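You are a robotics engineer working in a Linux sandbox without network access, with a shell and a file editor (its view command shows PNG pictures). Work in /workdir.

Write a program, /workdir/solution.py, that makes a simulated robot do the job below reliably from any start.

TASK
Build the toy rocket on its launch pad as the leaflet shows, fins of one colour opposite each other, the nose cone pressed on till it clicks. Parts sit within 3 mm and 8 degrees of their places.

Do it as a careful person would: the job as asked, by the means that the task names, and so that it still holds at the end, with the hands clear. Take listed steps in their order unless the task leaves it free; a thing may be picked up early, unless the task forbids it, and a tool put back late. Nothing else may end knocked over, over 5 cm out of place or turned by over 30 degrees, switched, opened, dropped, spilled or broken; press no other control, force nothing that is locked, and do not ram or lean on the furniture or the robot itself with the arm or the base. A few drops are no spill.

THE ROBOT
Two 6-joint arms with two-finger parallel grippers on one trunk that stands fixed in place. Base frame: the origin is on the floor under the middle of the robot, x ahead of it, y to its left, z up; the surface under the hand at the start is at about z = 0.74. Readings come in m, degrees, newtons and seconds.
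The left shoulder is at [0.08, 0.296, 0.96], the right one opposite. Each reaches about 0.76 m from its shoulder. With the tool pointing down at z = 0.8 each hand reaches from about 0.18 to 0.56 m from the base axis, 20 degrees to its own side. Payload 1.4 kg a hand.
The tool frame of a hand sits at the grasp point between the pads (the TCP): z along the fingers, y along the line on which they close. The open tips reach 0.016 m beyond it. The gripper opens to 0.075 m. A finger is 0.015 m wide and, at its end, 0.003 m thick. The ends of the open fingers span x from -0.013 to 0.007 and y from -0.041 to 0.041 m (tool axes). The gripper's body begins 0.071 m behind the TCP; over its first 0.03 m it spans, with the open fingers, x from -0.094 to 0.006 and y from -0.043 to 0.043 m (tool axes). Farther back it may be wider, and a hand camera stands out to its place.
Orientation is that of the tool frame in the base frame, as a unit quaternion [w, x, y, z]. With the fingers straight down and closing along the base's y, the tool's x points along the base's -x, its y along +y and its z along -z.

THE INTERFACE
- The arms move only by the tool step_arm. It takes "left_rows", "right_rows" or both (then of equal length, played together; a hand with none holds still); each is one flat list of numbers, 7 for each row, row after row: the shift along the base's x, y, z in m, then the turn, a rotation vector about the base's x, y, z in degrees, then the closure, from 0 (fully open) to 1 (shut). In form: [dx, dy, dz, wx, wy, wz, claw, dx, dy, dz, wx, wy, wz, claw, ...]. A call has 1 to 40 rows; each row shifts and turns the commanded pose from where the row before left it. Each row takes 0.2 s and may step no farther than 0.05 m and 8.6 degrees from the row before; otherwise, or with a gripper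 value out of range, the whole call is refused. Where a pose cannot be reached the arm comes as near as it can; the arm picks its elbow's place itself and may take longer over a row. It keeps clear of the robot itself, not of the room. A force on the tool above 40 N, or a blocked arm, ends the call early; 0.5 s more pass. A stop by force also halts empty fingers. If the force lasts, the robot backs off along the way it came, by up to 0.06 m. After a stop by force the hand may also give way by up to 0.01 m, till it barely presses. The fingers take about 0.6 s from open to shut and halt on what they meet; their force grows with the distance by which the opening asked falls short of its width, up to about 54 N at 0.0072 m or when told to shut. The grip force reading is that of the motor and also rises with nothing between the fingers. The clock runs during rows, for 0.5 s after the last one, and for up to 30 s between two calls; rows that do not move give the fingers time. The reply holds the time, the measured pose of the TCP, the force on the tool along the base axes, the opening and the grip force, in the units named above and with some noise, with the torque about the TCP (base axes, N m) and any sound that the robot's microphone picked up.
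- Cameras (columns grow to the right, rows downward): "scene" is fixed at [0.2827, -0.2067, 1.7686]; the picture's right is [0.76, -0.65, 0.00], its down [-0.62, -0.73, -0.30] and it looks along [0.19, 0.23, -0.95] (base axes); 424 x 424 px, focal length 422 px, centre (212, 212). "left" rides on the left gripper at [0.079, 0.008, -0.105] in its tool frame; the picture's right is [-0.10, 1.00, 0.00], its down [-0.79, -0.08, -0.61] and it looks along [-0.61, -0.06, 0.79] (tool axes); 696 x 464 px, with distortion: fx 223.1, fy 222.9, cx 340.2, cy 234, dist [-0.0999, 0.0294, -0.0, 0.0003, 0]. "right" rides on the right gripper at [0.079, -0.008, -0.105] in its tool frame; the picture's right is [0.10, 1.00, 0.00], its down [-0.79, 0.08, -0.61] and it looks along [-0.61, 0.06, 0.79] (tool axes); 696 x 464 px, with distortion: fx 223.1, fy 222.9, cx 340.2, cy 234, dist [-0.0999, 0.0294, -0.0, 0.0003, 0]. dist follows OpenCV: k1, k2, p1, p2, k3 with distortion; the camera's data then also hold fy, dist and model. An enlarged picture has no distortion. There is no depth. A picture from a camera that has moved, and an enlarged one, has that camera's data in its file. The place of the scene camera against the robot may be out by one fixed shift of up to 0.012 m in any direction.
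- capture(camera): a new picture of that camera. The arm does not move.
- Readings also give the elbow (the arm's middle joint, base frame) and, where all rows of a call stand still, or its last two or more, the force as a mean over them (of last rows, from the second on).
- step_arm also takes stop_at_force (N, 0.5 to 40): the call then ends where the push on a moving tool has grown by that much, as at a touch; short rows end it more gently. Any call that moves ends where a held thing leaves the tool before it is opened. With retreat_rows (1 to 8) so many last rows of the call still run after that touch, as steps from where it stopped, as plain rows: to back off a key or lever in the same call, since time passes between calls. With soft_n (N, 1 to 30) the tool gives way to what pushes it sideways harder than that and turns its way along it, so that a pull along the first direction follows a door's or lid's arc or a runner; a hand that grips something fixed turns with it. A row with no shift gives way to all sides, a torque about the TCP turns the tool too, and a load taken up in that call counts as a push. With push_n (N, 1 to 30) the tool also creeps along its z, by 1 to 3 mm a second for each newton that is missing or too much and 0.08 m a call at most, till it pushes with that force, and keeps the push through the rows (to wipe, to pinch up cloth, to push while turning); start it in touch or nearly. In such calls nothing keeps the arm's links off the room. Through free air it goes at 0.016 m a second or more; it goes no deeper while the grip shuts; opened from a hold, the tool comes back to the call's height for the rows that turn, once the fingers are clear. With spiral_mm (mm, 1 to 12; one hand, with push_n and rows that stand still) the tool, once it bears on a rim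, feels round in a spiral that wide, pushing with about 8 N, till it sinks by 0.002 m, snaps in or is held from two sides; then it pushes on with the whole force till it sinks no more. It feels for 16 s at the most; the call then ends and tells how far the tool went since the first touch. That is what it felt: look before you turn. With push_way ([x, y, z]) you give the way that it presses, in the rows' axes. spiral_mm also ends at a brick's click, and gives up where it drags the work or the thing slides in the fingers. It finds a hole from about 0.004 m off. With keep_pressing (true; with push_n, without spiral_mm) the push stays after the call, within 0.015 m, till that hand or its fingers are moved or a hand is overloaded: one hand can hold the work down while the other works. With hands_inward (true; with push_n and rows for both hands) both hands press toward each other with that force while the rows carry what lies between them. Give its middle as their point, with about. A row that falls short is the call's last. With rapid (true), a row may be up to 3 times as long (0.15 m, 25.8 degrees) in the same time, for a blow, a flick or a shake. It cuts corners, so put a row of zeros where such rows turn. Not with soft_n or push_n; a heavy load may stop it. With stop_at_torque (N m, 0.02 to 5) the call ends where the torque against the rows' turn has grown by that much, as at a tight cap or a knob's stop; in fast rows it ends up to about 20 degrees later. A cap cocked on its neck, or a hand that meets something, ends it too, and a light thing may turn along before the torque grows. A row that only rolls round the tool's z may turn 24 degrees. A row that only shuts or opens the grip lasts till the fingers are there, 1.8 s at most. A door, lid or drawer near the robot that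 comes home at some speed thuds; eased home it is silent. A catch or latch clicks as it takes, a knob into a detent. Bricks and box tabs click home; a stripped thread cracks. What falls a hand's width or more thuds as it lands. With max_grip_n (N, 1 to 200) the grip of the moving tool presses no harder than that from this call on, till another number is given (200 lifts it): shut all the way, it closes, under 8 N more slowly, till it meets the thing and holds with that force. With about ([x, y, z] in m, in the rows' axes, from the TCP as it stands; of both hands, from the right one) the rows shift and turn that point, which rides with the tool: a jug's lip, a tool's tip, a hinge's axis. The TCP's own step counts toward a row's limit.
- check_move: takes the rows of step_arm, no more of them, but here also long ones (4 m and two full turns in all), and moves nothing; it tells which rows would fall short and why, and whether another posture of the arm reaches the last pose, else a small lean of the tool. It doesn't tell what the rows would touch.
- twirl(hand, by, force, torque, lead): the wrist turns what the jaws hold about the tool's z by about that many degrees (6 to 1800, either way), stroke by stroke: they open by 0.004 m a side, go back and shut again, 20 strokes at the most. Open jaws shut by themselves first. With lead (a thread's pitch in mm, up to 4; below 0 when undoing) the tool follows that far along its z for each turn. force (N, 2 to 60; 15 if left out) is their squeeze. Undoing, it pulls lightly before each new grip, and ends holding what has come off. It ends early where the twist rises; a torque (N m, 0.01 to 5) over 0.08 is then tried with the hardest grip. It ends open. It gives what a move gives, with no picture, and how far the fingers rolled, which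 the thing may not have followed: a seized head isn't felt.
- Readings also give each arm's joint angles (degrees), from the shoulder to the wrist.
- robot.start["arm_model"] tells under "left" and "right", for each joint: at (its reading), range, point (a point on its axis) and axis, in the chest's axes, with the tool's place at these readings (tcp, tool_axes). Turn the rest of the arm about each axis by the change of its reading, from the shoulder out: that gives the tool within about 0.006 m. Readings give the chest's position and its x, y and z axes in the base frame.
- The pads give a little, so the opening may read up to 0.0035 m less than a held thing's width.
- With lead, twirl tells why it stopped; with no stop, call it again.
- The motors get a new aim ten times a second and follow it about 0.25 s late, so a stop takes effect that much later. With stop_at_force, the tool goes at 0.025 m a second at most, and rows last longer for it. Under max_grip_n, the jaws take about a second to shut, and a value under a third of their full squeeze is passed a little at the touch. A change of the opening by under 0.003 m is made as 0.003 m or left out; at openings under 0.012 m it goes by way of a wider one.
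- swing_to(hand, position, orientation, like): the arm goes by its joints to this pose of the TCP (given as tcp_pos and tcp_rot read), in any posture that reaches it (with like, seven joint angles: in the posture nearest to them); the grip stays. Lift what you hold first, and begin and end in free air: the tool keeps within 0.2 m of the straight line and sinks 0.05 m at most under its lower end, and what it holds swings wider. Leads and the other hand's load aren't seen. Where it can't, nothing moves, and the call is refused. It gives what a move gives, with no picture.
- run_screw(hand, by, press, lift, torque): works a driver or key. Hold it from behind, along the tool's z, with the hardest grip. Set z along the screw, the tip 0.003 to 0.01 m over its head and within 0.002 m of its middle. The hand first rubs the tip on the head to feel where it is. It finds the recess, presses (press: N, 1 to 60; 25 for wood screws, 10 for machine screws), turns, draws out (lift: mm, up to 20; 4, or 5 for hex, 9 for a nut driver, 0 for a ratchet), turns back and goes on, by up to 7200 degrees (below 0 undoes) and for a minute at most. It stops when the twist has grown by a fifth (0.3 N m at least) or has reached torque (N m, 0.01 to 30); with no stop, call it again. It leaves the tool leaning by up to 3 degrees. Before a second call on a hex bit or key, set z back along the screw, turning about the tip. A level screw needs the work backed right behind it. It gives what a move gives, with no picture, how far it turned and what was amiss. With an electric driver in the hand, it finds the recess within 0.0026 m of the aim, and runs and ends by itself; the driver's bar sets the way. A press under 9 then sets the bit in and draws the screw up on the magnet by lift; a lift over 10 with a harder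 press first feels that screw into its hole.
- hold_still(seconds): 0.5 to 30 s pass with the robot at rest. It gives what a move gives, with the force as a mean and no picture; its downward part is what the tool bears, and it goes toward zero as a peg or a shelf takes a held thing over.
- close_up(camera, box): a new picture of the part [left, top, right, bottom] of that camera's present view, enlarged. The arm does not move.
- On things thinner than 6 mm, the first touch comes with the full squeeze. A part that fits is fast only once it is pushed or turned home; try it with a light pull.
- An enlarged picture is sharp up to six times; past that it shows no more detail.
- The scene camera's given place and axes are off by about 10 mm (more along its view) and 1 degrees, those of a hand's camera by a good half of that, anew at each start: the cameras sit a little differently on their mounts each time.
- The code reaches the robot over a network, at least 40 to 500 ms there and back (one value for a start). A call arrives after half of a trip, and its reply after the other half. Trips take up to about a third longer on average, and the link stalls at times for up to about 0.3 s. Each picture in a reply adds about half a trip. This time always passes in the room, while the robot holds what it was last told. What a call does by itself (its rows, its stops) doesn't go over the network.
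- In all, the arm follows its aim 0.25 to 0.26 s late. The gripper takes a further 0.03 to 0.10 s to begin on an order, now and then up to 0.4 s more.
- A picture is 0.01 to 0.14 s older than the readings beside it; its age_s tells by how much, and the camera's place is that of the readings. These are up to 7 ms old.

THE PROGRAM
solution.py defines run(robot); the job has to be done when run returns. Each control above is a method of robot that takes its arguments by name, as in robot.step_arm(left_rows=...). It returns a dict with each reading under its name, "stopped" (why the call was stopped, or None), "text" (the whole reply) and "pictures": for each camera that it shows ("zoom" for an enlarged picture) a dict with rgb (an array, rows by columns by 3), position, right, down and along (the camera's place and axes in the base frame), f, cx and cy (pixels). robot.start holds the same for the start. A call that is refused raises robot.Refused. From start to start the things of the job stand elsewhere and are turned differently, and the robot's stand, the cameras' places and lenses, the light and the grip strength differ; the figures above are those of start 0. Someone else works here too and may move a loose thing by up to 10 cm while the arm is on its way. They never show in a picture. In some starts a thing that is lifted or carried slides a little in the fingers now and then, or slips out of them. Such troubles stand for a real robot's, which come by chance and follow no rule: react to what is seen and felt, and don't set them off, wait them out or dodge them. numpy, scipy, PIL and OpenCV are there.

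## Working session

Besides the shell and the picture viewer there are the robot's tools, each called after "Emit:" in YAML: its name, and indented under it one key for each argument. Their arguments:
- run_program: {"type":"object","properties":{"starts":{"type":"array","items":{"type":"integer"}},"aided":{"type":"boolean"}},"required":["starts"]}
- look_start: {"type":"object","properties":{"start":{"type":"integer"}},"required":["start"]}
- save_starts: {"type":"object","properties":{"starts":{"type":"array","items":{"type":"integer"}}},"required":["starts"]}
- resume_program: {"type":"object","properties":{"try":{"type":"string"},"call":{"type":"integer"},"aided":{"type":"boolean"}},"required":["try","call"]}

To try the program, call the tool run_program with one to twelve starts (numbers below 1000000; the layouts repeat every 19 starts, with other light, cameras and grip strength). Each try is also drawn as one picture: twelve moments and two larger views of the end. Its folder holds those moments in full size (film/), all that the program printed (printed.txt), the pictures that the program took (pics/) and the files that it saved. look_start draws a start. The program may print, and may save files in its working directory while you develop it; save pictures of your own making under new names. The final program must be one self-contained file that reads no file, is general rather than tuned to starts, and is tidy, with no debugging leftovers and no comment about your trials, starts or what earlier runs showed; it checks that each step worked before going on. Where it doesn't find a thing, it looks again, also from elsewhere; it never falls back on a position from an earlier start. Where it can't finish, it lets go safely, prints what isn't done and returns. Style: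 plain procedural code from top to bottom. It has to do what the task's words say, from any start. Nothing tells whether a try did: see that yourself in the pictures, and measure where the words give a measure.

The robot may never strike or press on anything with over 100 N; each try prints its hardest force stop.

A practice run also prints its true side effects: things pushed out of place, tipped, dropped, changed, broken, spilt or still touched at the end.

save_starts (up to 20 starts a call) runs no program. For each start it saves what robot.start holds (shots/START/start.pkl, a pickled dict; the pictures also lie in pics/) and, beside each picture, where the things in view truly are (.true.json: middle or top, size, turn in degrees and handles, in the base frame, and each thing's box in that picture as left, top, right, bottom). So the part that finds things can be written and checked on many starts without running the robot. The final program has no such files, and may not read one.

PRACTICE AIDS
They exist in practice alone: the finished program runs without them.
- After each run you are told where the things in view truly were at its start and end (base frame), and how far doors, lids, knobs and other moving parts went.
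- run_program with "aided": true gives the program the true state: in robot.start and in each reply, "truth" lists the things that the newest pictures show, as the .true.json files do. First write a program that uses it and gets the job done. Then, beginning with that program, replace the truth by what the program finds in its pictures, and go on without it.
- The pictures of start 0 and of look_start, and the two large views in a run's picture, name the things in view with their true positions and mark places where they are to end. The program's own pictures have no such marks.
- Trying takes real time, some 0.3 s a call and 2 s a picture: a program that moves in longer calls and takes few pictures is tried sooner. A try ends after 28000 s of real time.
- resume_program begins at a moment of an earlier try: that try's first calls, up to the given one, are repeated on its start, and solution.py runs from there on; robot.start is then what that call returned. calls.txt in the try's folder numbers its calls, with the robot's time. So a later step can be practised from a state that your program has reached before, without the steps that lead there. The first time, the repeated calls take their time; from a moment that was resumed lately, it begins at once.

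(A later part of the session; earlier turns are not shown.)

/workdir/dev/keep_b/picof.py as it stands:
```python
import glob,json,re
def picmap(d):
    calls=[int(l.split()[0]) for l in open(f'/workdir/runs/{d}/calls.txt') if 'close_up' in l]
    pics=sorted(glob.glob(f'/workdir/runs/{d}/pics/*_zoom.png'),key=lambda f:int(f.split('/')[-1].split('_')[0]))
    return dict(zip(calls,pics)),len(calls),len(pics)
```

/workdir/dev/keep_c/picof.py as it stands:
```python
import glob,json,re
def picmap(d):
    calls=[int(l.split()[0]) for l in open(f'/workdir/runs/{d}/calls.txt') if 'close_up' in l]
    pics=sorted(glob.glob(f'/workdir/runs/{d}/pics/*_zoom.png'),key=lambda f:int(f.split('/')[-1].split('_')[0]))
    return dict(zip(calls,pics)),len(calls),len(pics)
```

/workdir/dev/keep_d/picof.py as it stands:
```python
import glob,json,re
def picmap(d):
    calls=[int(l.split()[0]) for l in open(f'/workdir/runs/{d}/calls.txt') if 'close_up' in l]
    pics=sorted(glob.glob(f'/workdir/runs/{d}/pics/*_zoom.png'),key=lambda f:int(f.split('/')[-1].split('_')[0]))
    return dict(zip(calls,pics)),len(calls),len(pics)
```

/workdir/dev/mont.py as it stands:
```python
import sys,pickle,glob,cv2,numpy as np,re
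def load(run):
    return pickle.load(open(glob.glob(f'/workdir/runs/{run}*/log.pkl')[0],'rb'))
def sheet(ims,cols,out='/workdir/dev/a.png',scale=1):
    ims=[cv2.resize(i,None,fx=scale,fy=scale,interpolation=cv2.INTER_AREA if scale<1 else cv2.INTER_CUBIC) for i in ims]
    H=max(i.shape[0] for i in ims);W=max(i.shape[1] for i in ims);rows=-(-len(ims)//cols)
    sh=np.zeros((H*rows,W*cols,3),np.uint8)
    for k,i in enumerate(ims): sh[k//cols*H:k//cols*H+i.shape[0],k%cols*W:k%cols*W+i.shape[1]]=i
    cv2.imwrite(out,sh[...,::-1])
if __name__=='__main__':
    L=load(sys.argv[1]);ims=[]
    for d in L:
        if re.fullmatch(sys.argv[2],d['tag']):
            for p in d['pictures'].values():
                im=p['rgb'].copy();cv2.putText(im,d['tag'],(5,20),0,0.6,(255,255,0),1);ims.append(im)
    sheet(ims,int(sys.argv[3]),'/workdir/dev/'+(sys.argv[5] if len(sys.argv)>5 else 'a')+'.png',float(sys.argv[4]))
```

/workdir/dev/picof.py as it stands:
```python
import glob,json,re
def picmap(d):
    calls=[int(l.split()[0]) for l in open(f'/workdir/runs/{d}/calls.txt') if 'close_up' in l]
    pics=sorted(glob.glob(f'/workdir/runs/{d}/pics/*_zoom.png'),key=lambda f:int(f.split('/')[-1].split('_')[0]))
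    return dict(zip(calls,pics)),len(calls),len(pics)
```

View /workdir/dev/a.png

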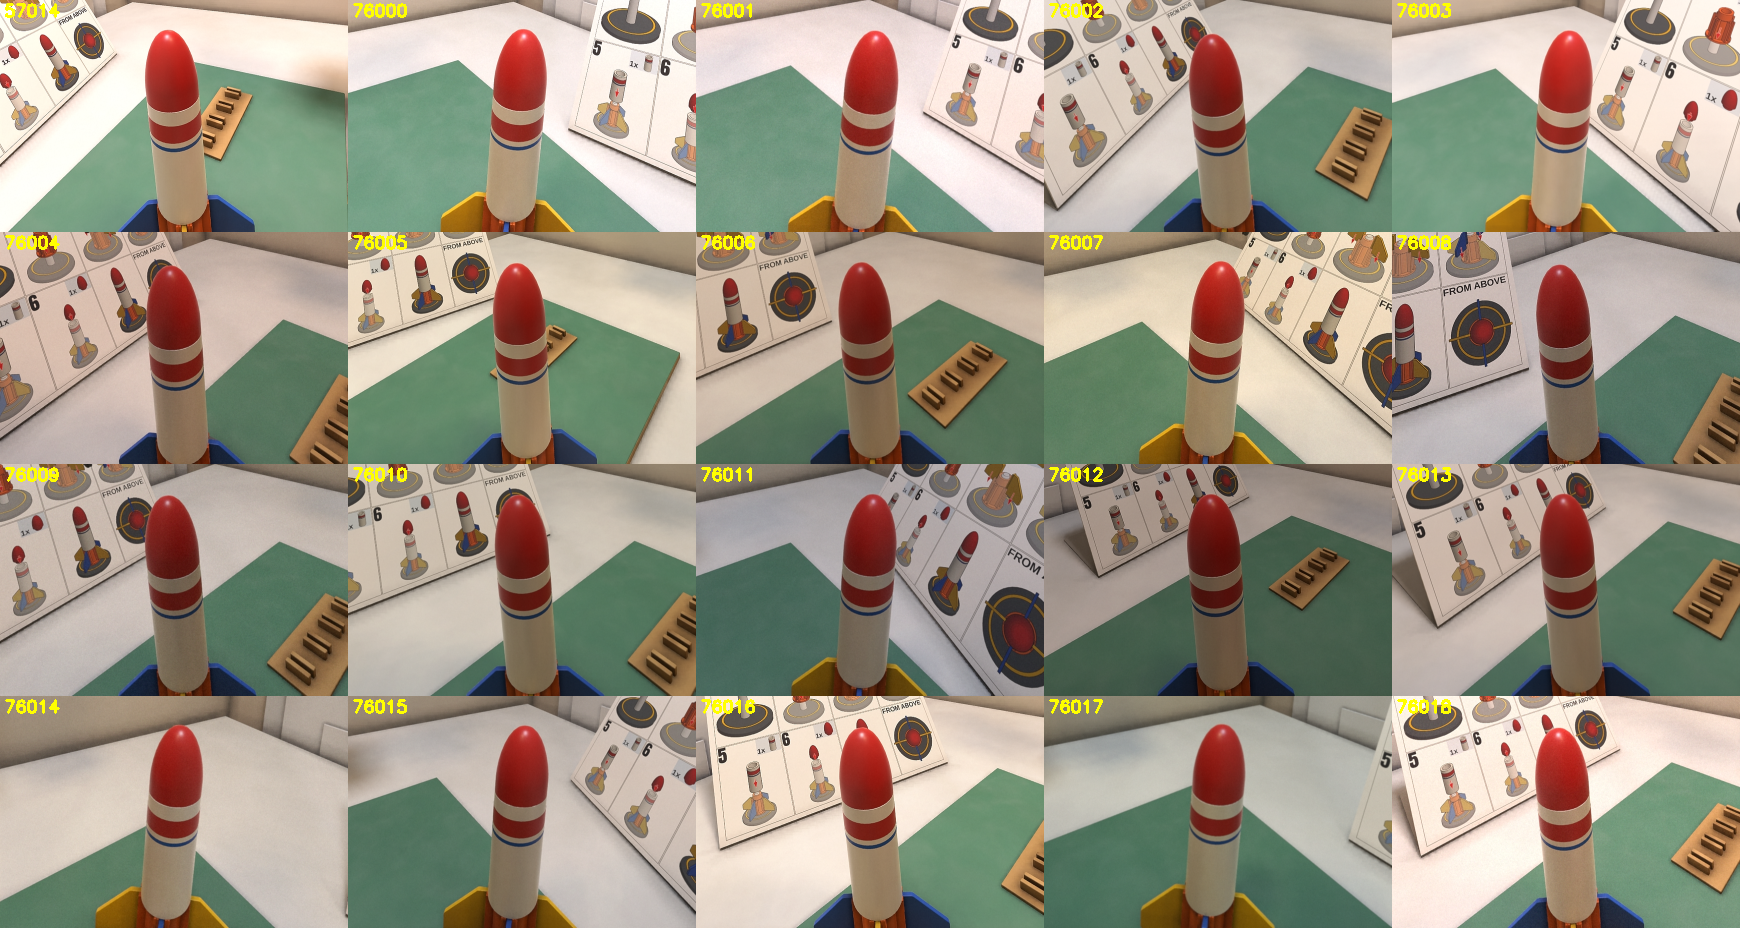

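View /workdir/runs/048_start76018/film.png

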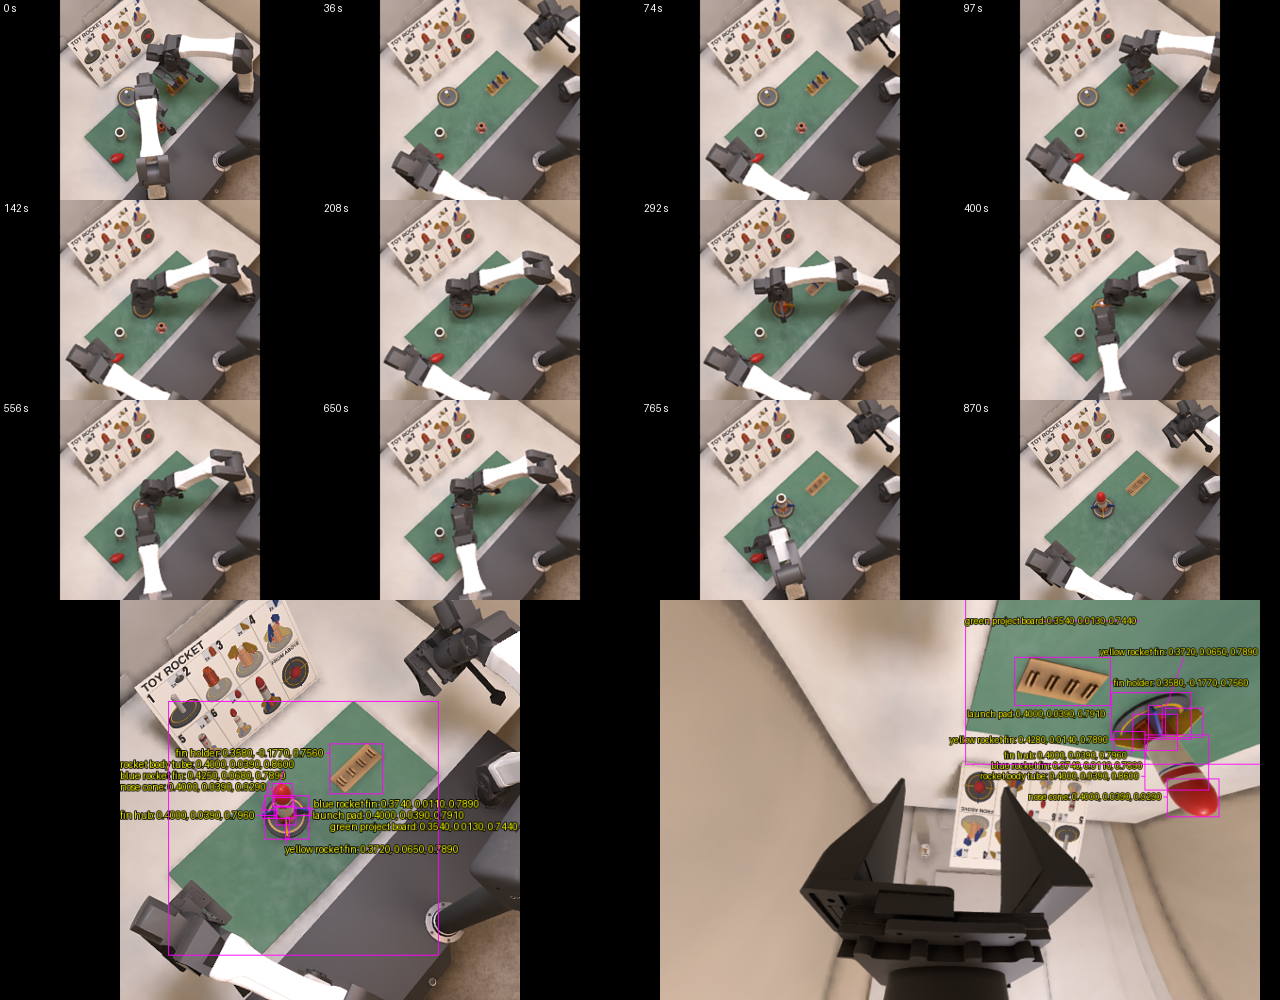

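```bash
cd /workdir && head -14 runs/048_start76018/calls.txt | tr '\n' ';'; echo; head -8 runs/045_start57018/calls.txt | tr '\n' ';'; echo; cat runs/048_start76018/printed.txt; sed -n 522,560p solution.py; sed -n 598,875p solution.py
```

```text
1 3.9 s step_arm;2 8.3 s step_arm;3 12.2 s step_arm;4 12.4 s close_up;5 12.8 s close_up;6 13.3 s close_up;7 13.7 s close_up;8 14.2 s close_up;9 14.6 s close_up;10 17.3 s close_up;11 19.5 s close_up;12 21.9 s close_up;13 23.9 s close_up;14 25.2 s close_up;
1 3.6 s step_arm;2 7.8 s step_arm;3 11.8 s step_arm;4 12.0 s close_up;5 12.6 s close_up;6 13.0 s close_up;7 13.6 s close_up;8 14.1 s close_up;
Trouble: the right arm was stopped in row 3 (right hand): the force on the tool passed its limit at 40 N (the readings are from after the stop); the commanded pose is now the measured one
The rocket is built.


class Trouble(Exception):
    """A step did not work."""


def hand_turn(yaw, lean):
    """The tool pointing down, then leaning its tips towards the heading yaw."""
    return rz(yaw) @ ry(-lean) @ np.diag([-1.0, 1.0, -1.0])


def read_pose(reply, side):
    w, x, y, z = reply[side + "_tcp_rot"]
    return pose(Rotation.from_quat([x, y, z, w]).as_matrix(), reply[side + "_tcp_pos"])


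def camera_pose(picture):
    return pose(squared_up(np.c_[picture["right"], picture["down"], picture["along"]]), picture["position"])


def new_arm(robot, side):
    """q: the joints' readings; aim: what they were last told; errors: of the six readings and of the camera's
    mount; slack: how far to aim ahead, for each way of each joint; lift: the weight that it carries."""
    start = robot.start
    model, lens = start["arm_model"][side], start["pictures"][side]
    chest = pose(squared_up(np.array(start["chest axes"]).T), start["chest position"])
    tool = chest @ pose(squared_up(np.array(model["tool_axes"]).T), model["tcp"])
    mount = inv(read_pose(start, side)) @ camera_pose(lens)
    at, limits, points, axes = (np.array([model[key][j] for j in JOINTS], float) for key in ("at", "range", "point", "axis"))
    arm = dict(robot=robot, side=side, at=at * DEG, limits=limits * DEG, points=apply(chest, points),
               axes=unit(axes @ chest[:3, :3].T), tool=tool, lens=lens, told_mount=mount, mount=mount, mount_score=0.4,
               errors=np.zeros(12), slack=np.array([-SLACK, SLACK]), claw=0.0, holds=None, lift=0.0,
               clicked=False, adrift=False, casts=[])
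    arm["q"] = arm["aim"] = read_joints(arm, start)
    take_reading(arm, start)
    return arm


def chain(arm, q):
    bend = np.arccos(unit(joints[2] - joints[1]) @ unit(joints[3] - joints[2])) / DEG
    return min(np.min(q - arm["limits"][:, 0]) / DEG, np.min(arm["limits"][:, 1] - q) / DEG, bend - 25, 160 - q[2] / DEG)


def read_joints(arm, reply):
    """The joint readings, made finer with the tool's pose."""
    q = np.array(reply[arm["side"] + "_joint angles"])[JOINTS] * DEG
    T, J, _ = chain(arm, q)
    weight = np.repeat([1 / 5e-5, 1 / 7e-4], 3)
    J, miss = J * weight[:, None], gap(T, read_pose(reply, arm["side"])) * weight
    return q + np.linalg.solve(J.T @ J + np.eye(6) / 6e-4 ** 2, J.T @ miss)


def past_backlash(arm, read):
    """Where the joints are, given what their motors read."""
    lead = arm["aim"] - read - arm["slack"].mean(0)
    resting = np.clip(arm["q"], read - BACKLASH, read + BACKLASH)
    return np.where(np.abs(lead) > SLACK / 2, read - np.sign(lead) * BACKLASH, resting)


def take_reading(arm, reply):
    arm["q"] = past_backlash(arm, read_joints(arm, reply))
    arm["width"] = reply[arm["side"] + "_gripper_width"]
    arm["clicked"] |= any(sound in reply.get("text", "") for sound in ("heard: snap", "heard: click"))


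def play(arm, aims, **options):
    """Commands these joint angles, one row each."""
    rows, last = [], chain(arm, arm["aim"])[0]
    for aim in aims:
        T = chain(arm, aim)[0]
        step = gap(last, T) / [1, 1, 1, DEG, DEG, DEG]
        count = int(max(size(step[:3]) / 0.049, size(step[3:]) / 8.5)) + 1
        rows += [[*(step / count), arm["claw"]]] * count
        last = T
    arm["aim"] = aims[-1]
    for first in range(0, len(rows), 40):
        flat = [float(x) for row in rows[first:first + 40] for x in row]
        reply = arm["robot"].step_arm(**{arm["side"] + "_rows": flat}, **options)
        take_reading(arm, reply)
        if reply["stopped"] or "out of reach" in reply["text"]:
            for halted in (arm, arm["other"]) if reply["stopped"] else (arm,):
                halted.update(aim=read_joints(halted, reply), slack=np.array([-SLACK, SLACK]), adrift=True)
            raise Trouble("the %s arm was %s" % (arm["side"], reply["stopped"] or "at the end of its reach"))


def pushing(arm, q, force, point=None):
    """How far the joints have to be aimed ahead to press with this force at the point."""
    T, J, _ = chain(arm, q + arm["errors"][:6])
    lever = np.zeros(3) if point is None else point - T[:3, 3]
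    return J.T @ np.r_[force, np.cross(lever, force)] / STIFFNESS


def follow(arm, path, rest=1, free=True):
    """Takes the joints along the path. Each is aimed ahead by the slack that its friction needs;
    where the way is free, what is left over at the end teaches the slack."""
    aims, last, lead, run = [], arm["q"], arm["slack"].mean(0), np.zeros(6)
    for q in path:
        step = np.where(np.abs(q - last) > 0.06 * DEG, q - last, 0)
        lead = np.select([step > 0, step < 0], arm["slack"][::-1], lead)
        run = np.where(run * step < 0, 0, run) + step
        last = last + step
        aims.append(last + lead + pushing(arm, last, UP * arm["lift"]))
    play(arm, aims + aims[-1:] * rest)
    if free:
        taught = np.array([run < -0.8 * DEG, run > 0.8 * DEG])
        left_over = np.clip(last - arm["q"], -1.5 * DEG, 1.5 * DEG)
        arm["slack"] = np.clip(arm["slack"] + 0.3 * taught * left_over, -2.4 * DEG, 2.4 * DEG)


def eased(count):
    """Shares of a way, up to 1, that start and end gently."""
    return (1 - np.cos(np.arange(1, count + 1) / count * np.pi)) / 2


def joint_line(start, end, pace=4):
    return [start + s * (end - start) for s in eased(int(np.abs(end - start).max() / DEG / pace) + 3)]


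def tool_line(arm, start, goal, pace=0.012):
    """Joint angles that take the tool straight from those at the start to the goal, or None."""
    T, path = tool_pose(arm, start), [start]
    way, least = gap(T, goal), min(2, joint_room(arm, start) - 0.1)
    for s in eased(int(max(size(way[:3]), 0.2 * size(way[3:])) / pace) + 3):
        path.append(joints_for(arm, pose(turn(s * way[3:]) @ T[:3, :3], T[:3, 3] + s * way[:3]), path[-1]))
        if path[-1] is None or joint_room(arm, path[-1]) < least:
            return None
    return path[1:]


def glide(arm, goal, pace=0.012, free=True):
    """Takes the tool straight to the goal."""
    path = tool_line(arm, arm["q"], goal, pace)
    if path is None:
        raise Trouble("a place is out of the %s arm's reach" % arm["side"])
    follow(arm, path, free=free)


def settle(arm, goal, within=0.0012, tries=5, free=True):
    """Glides to the goal and corrects what the friction leaves, aiming farther where a joint sticks."""
    glide(arm, goal, free=free)
    usual = arm["slack"]
    for _ in range(tries):
        if size(gap(tool_pose(arm), goal)[:3]) < within:
            break
        q = joints_for(arm, goal)
        way = np.sign(q - arm["q"]) * (np.abs(q - arm["q"]) > 0.15 * DEG)
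        follow(arm, [np.where(way, q, arm["q"])], free=False)
        more = arm["slack"] - usual + 0.6 * np.array([way < 0, way > 0]) * (q - arm["q"])
        arm["slack"] = usual + np.clip(more, -DEG, DEG)
    arm["slack"] = usual


def aim_anew(arm):
    """After a stop, the commanded pose is only roughly known. This tells it to the robot outright."""
    T = chain(arm, arm["aim"])[0]
    orientation, like = np.roll(Rotation.from_matrix(T[:3, :3]).as_quat(), 1), np.insert(arm["aim"] / DEG, 2, 0)
    arm["adrift"] = False
    take_reading(arm, arm["robot"].swing_to(hand=arm["side"], position=T[:3, 3].tolist(),
                                            orientation=orientation.tolist(), like=like.tolist()))


def set_jaws(arm, opening, force=30):
    arm["claw"] = float(np.clip(1 - opening / 0.075, 0, 1))
    play(arm, [arm["aim"]] * (7 if opening == 0 else 3), max_grip_n=force)


def relax(arm):
    """Takes all strain off the joints."""
    play(arm, [arm["q"] + arm["slack"].mean(0) + pushing(arm, arm["q"], UP * arm["lift"])])


# ---------------------------------------------------------------- keeping clear

@lru_cache(maxsize=None)
def hand_balls(opening):
    """Balls (x, y, z, radius) in the tool's axes that cover the hand."""
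    levels = np.array([(16, -6, 3), (1, -19, 5.5), (-12, -27, 8), (-35, -42, 18), (-50, -90, 32), (-72, -92, 34)], float)
    balls = [(79, 0, -105, 26), (40, 0, -125, 16), (-44, 0, -110, 42), (-44, 0, -150, 40), (-85, 0, -190, 36)]
    balls += [(x, y, -88, 16) for x in (-80, -44, -8) for y in (-45, 0, 45)]
    for z in (16, 9, 1, -6, -12, -20, -28, -35, -43, -50, -61, -72):
        back, thick = (np.interp(-z, -levels[:, 0], levels[:, k]) for k in (1, 2))
        balls += [(x, s * (opening / MM / 2 + t), z, 0) for s in (-1, 1) for t in (0, thick)
                  for x in np.linspace(5.5, back, 2 + int(-back / 15))]
    return np.array(balls) * MM


def arm_balls(arm, q, opening):
    """Balls that cover the hand and, as the last eight, the forearm and the wrist."""
    T, _, joints = chain(arm, q + arm["errors"][:6])
    hand = hand_balls(round(opening, 3))
    links = [joints[j] + s * (joints[j + 1] - joints[j]) for j in (2, 3) for s in (0.25, 0.5, 0.75, 1)]
    return np.vstack([np.c_[apply(T, hand[:, :3]), hand[:, 3]], np.c_[links, np.full(8, 0.045)]])


def deck_room(balls):
    """The room between the balls and the deck that the arms stand on."""
    return np.min(np.maximum(balls[:, 0] - 0.155, balls[:, 2] - 0.9) - balls[:, 3])


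def body_room(arm, q, opening):
    """The room between the hand and the robot's body. The robot goes by its readings for that."""
    balls = arm_balls(arm, q - arm["errors"][:6], opening)[:-8]
    return min(deck_room(balls), np.min(np.linalg.norm(balls[:, :3] - chain(arm, q)[2][1], axis=1) - balls[:, 3]) - 0.055)


def distance_to(thing, balls):
    """About how far the nearest of the balls is from the thing."""
    shape, points = thing["shape"], apply(inv(thing["T"]), balls[:, :3])
    rough = np.linalg.norm(points - shape["middle"], axis=1) - shape["reach"] - balls[:, 3]
    near = rough < 0.04
    if not near.any():
        return rough.min()
    return min(((points[near] @ planes[:, :3].T + planes[:, 3]).max(1) - balls[near, 3]).min() for planes in shape["solids"])


def holding(room, name):
    """The arm that holds the named thing, if any."""
    return next((arm for arm in room["arms"] if arm["holds"] == name), None)


def loose_things(room, but=()):
    """The things whose places are known and that no hand holds."""
    return [thing for name, thing in room["things"].items()
            if thing["T"] is not None and name not in but and not holding(room, name)]


def rocket_parts(room):
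    """The pad and all that is mounted on it."""
    return ["pad"] + [name for name, thing in room["things"].items() if thing["on"] and thing["on"][0] != "holder"]


def room_between(arm, balls):
    """The room between the balls and the other arm."""
    other = arm["other"]
    theirs = arm_balls(other, other["q"], other["width"])[::-1]
    theirs = theirs[(theirs[:, 3] > 0) | (np.arange(len(theirs)) % 4 == 0)]
    return np.min(cdist(balls[:, :3], theirs[:, :3]) - balls[:, 3:] - theirs[:, 3]) - 0.012


def clearance(room, arm, q, opening=None, load=None, but=(), floor=None, alone=False):
    """The least room round the arm, and round its load (shape, pose in the tool), at these joint angles.
    The arm's room over the floor counts double, as that height is well known."""
    opening = arm["width"] if opening is None else opening
    balls = arm_balls(arm, q, opening)
    floor = room["floor"] if floor is None else floor
    least = min(body_room(arm, q, opening), 2 * (np.min(balls[:, 2] - balls[:, 3]) - floor))
    if load is not None:
        skin = apply(tool_pose(arm, q) @ load[1], load[0]["skin"])
        balls, least = np.vstack([balls, np.c_[skin, np.zeros(len(skin))]]), min(least, skin[:, 2].min() - floor)
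    x, y, z, r = balls.T
    far = np.max([0 * y + room["far"], *(end - (np.abs(y - side) - 0.07).clip(0) for end, side in room["bays"])], axis=0)
    leaflet = far + 0.25 * (z - room["floor"]) - x - r
    if not alone:
        least = min(least, room_between(arm, balls))
    return min(least, deck_room(balls), leaflet.min(), *(distance_to(thing, balls) for thing in loose_things(room, but)))


def posture(arm, goal):
    """The joint readings for this tool pose in the arm's usual posture, or None."""
    way = goal[:3, 3] - arm["points"][0]
    if size(apply(goal, [-0.044, 0, -0.19]) - arm["points"][1]) > 0.62:
        return None
    guess = np.array([heading(way) * arm["axes"][0, 2], 20, 90, 45, 90, 0]) * DEG
    ahead = chain(arm, guess)[0]
    twist = (turn_onto(ahead[:3, 2], goal[:3, 2]) @ ahead[:3, :3]).T @ goal[:3, :3]
    guess[5] = heading(twist[:, 0]) * DEG * np.sign(chain(arm, guess)[1][3:, 5] @ ahead[:3, 2])
    q = joints_for(arm, goal, guess)
    return q if q is not None and joint_room(arm, q) > 3 and body_room(arm, q, 0.03) > 0 else None


def load_of(room, arm):
    return (room["things"][arm["holds"]]["shape"], arm["grip"]) if arm["holds"] else None


def stopovers(arm, here, goal):
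    """Lists of poses by which to go from here to the goal, the lower ways first."""
    for height in (0, 0.88, 0.92, 0.96, 1.0):
        yield [shifted(T, UP * (height - T[2, 3])) for T in (here, goal) if T[2, 3] < height - 0.01]
    yield [shifted(here, 0.04 * UP), home_pose(arm), shifted(goal, 0.04 * UP)]


def travel(room, arm, goal, rather=()):
    """Goes to the goal by the joints, over whatever stands in the way. The given stopovers are tried first."""
    end = posture(arm, goal)
    if end is None:
        raise Trouble("a place is out of the %s arm's reach" % arm["side"])
    load, routes = load_of(room, arm), []
    first, last = (clearance(room, arm, q, load=load) for q in (arm["q"], end))
    enough = min(0.02, min(first, last) - 0.2 * abs(min(first, last)))
    for poses in (*rather, *stopovers(arm, tool_pose(arm), goal)):
        stops = [q for q in (arm["q"], *(posture(arm, T) for T in poses), end) if q is not None]
        path = [q for a, b in zip(stops, stops[1:]) for q in joint_line(a, b)]
        routes.append((min(clearance(room, arm, q, load=load) for q in path), path))
        if routes[-1][0] >= enough:
            break
    least, path = max(routes, key=lambda route: route[0])
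    if least < min(first, 0) - 0.012:
        raise Trouble("the %s arm's way is blocked" % arm["side"])
    follow(arm, path)


def side_of(arm):
    """1 for the left arm, -1 for the right one."""
    return np.sign(arm["points"][0, 1])


def home_pose(arm):
    return pose(hand_turn(0, 25), [0.29, 0.36 * side_of(arm), 1.02])


def go_home(room, arm):
    """Takes the hand up and to its own side, out of the way."""
    if size(gap(tool_pose(arm), home_pose(arm))[:3]) > 0.03:
        travel(room, arm, home_pose(arm))
    if arm["adrift"]:
        aim_anew(arm)
```

```bash
cd /workdir && grep -n swing runs/048_start76018/calls.txt; n=$(grep swing runs/048_start76018/calls.txt | head -1 | cut -d' ' -f1); sed -n "$((n-32)),$((n+6))p" runs/048_start76018/calls.txt | tr '\n' ';' | sed 's/step_arm/S/g;s/close_up/C/g;s/ s / /g'; cd dev; python3 - $n <<'E'
import sys,cv2,numpy as np
from picof import picmap
from mont import sheet
n=int(sys.argv[1]);m,_,_=picmap('048_start76018');ims=[]
cs=[c for c in m if c<n][-6:]+[c for c in m if c>n][:3]
for c in cs:
    im=cv2.imread(m[c])[...,::-1].copy();cv2.putText(im,str(c),(4,26),0,.9,(255,255,0),2);ims.append(im)
sheet(ims,3,scale=.7)
E
```

```text
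244:244 437.8 s swing_to
246:246 443.5 s swing_to
212 385.1 S;213 386.1 S;214 386.3 C;215 386.9 C;216 390.1 S;217 392.0 S;218 393.9 S;219 395.9 S;220 396.8 S;221 398.2 S;222 400.4 S;223 400.6 C;224 406.2 S;225 407.7 S;226 412.9 S;227 413.1 C;228 415.7 S;229 416.8 S;230 417.0 C;231 419.4 S;232 420.5 S;233 421.6 S;234 422.7 S;235 423.8 S;236 425.0 S;237 425.9 S;238 428.9 S;239 429.8 S;240 430.7 S;241 433.9 S;242 435.4 S;243 436.9 S;244 437.8 swing_to;245 442.5 S;246 443.5 swing_to;247 447.6 S;248 447.8 C;249 448.3 C;250 449.0 C;
```

View /workdir/dev/a.png

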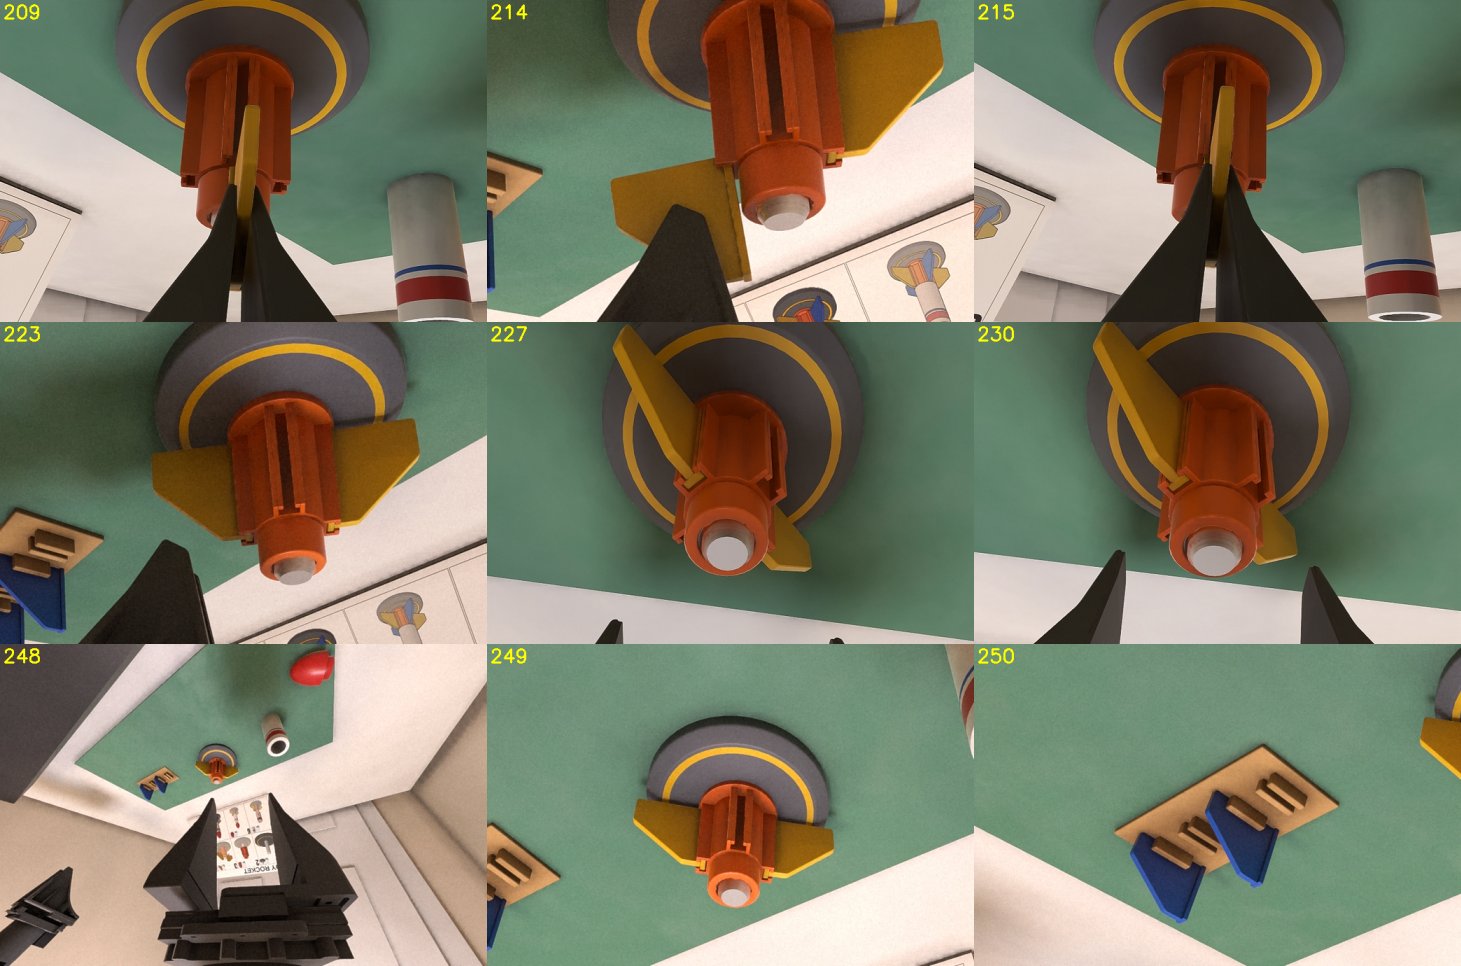

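```bash
cd /workdir/dev && python3 - <<'E'
import json,numpy as np
from picof import picmap
for d in ('048_start76016','045_start57016'):
    m,_,_=picmap(d)
    w=[c for c in m if json.load(open(m[c][:-3]+'json'))['f']<260]
    print(d,w)
E
python3 - <<'E'
import sys,cv2,json,numpy as np
sys.path.insert(0,'/workdir/dev')
from picof import picmap
from mont import sheet
m,_,_=picmap('048_start76016')
w=[c for c in m if json.load(open(m[c][:-3]+'json'))['f']<260]
n=[c for c in w if c>120][0]
cs=[c for c in m if c<n][-24:]
ims=[]
for c in cs:
    im=cv2.resize(cv2.imread(m[c])[...,::-1].copy(),None,fx=.42,fy=.42,interpolation=cv2.INTER_AREA);cv2.putText(im,str(c),(4,16),0,.55,(255,255,0),2);ims.append(im)
sheet(ims,6)
E
```

```text
048_start76016 [5, 15, 28, 38, 43, 51, 281, 289]
045_start57016 [5, 15, 28, 38, 42, 50, 136, 334, 340, 514, 520]
```

View /workdir/dev/a.png

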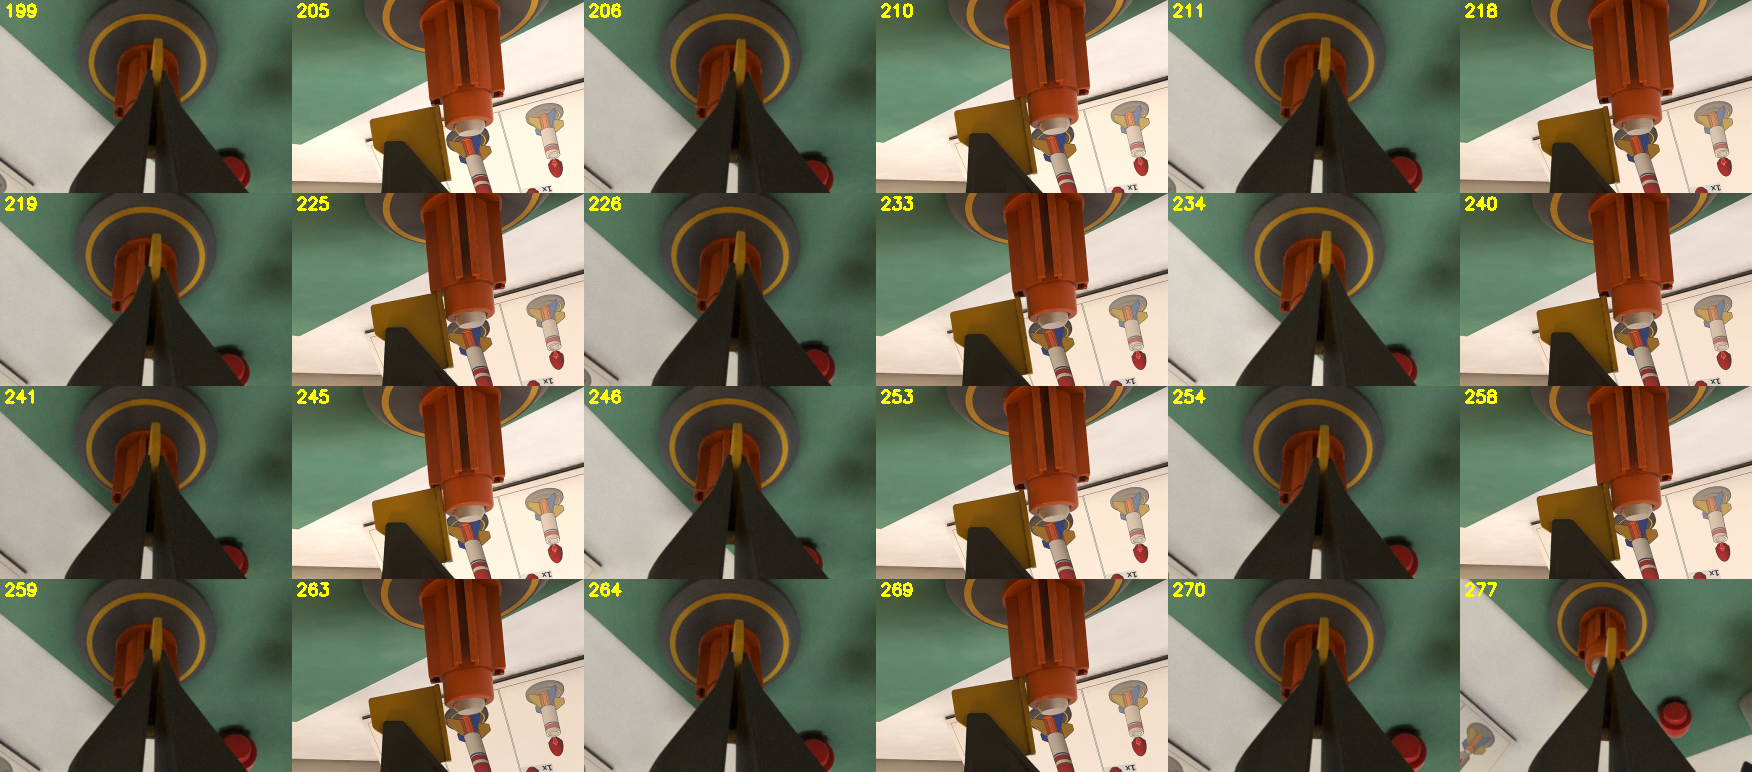

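```bash
cd /workdir && md5sum solution.py dev/final_d.py runs/048_start76018/solution.py runs/047_start76000/solution.py && grep -nE "open\(|pickle|imwrite|imread|truth|DEV|note\(|TODO|\.save|\.load" solution.py; grep -nE "^(import|from) |print\(" solution.py; awk 'length>125' solution.py | wc -l; python3 -B -c "import ast;ast.parse(open('solution.py').read());print('parses')"; cat runs/04[678]_*/printed.txt | cut -c1-110 | sed -E 's/(left|right) arm was stopped in row [0-9]+ \([a-z ]+\)/arm stopped/' | cut -c1-60 | sort | uniq -c
```

```text
a2c0d7acd7e1a568b63e56f6155042b6  solution.py
a2c0d7acd7e1a568b63e56f6155042b6  dev/final_d.py
a2c0d7acd7e1a568b63e56f6155042b6  runs/048_start76018/solution.py
a2c0d7acd7e1a568b63e56f6155042b6  runs/047_start76000/solution.py
11:from functools import lru_cache
13:import cv2
14:import numpy as np
15:from scipy.interpolate import PchipInterpolator
16:from scipy.spatial import ConvexHull
17:from scipy.spatial.distance import cdist
18:from scipy.spatial.transform import Rotation
2292:            print("Trouble:", trouble)
2316:    print("Not done: " + ", ".join(undone) if undone else "The rocket is built.")
0
parses
     20 The rocket is built.
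      1 Trouble: the arm stopped: the force on the tool passed its l
      3 Trouble: the arm stopped: the held thing left the tool; the 
      1 Trouble: the first yellow fin won't go onto the hub
      2 Trouble: the hub is not where it was
      1 Trouble: the pad is not where it was
      2 Trouble: the tube doesn't sit in the fingers as it did
```

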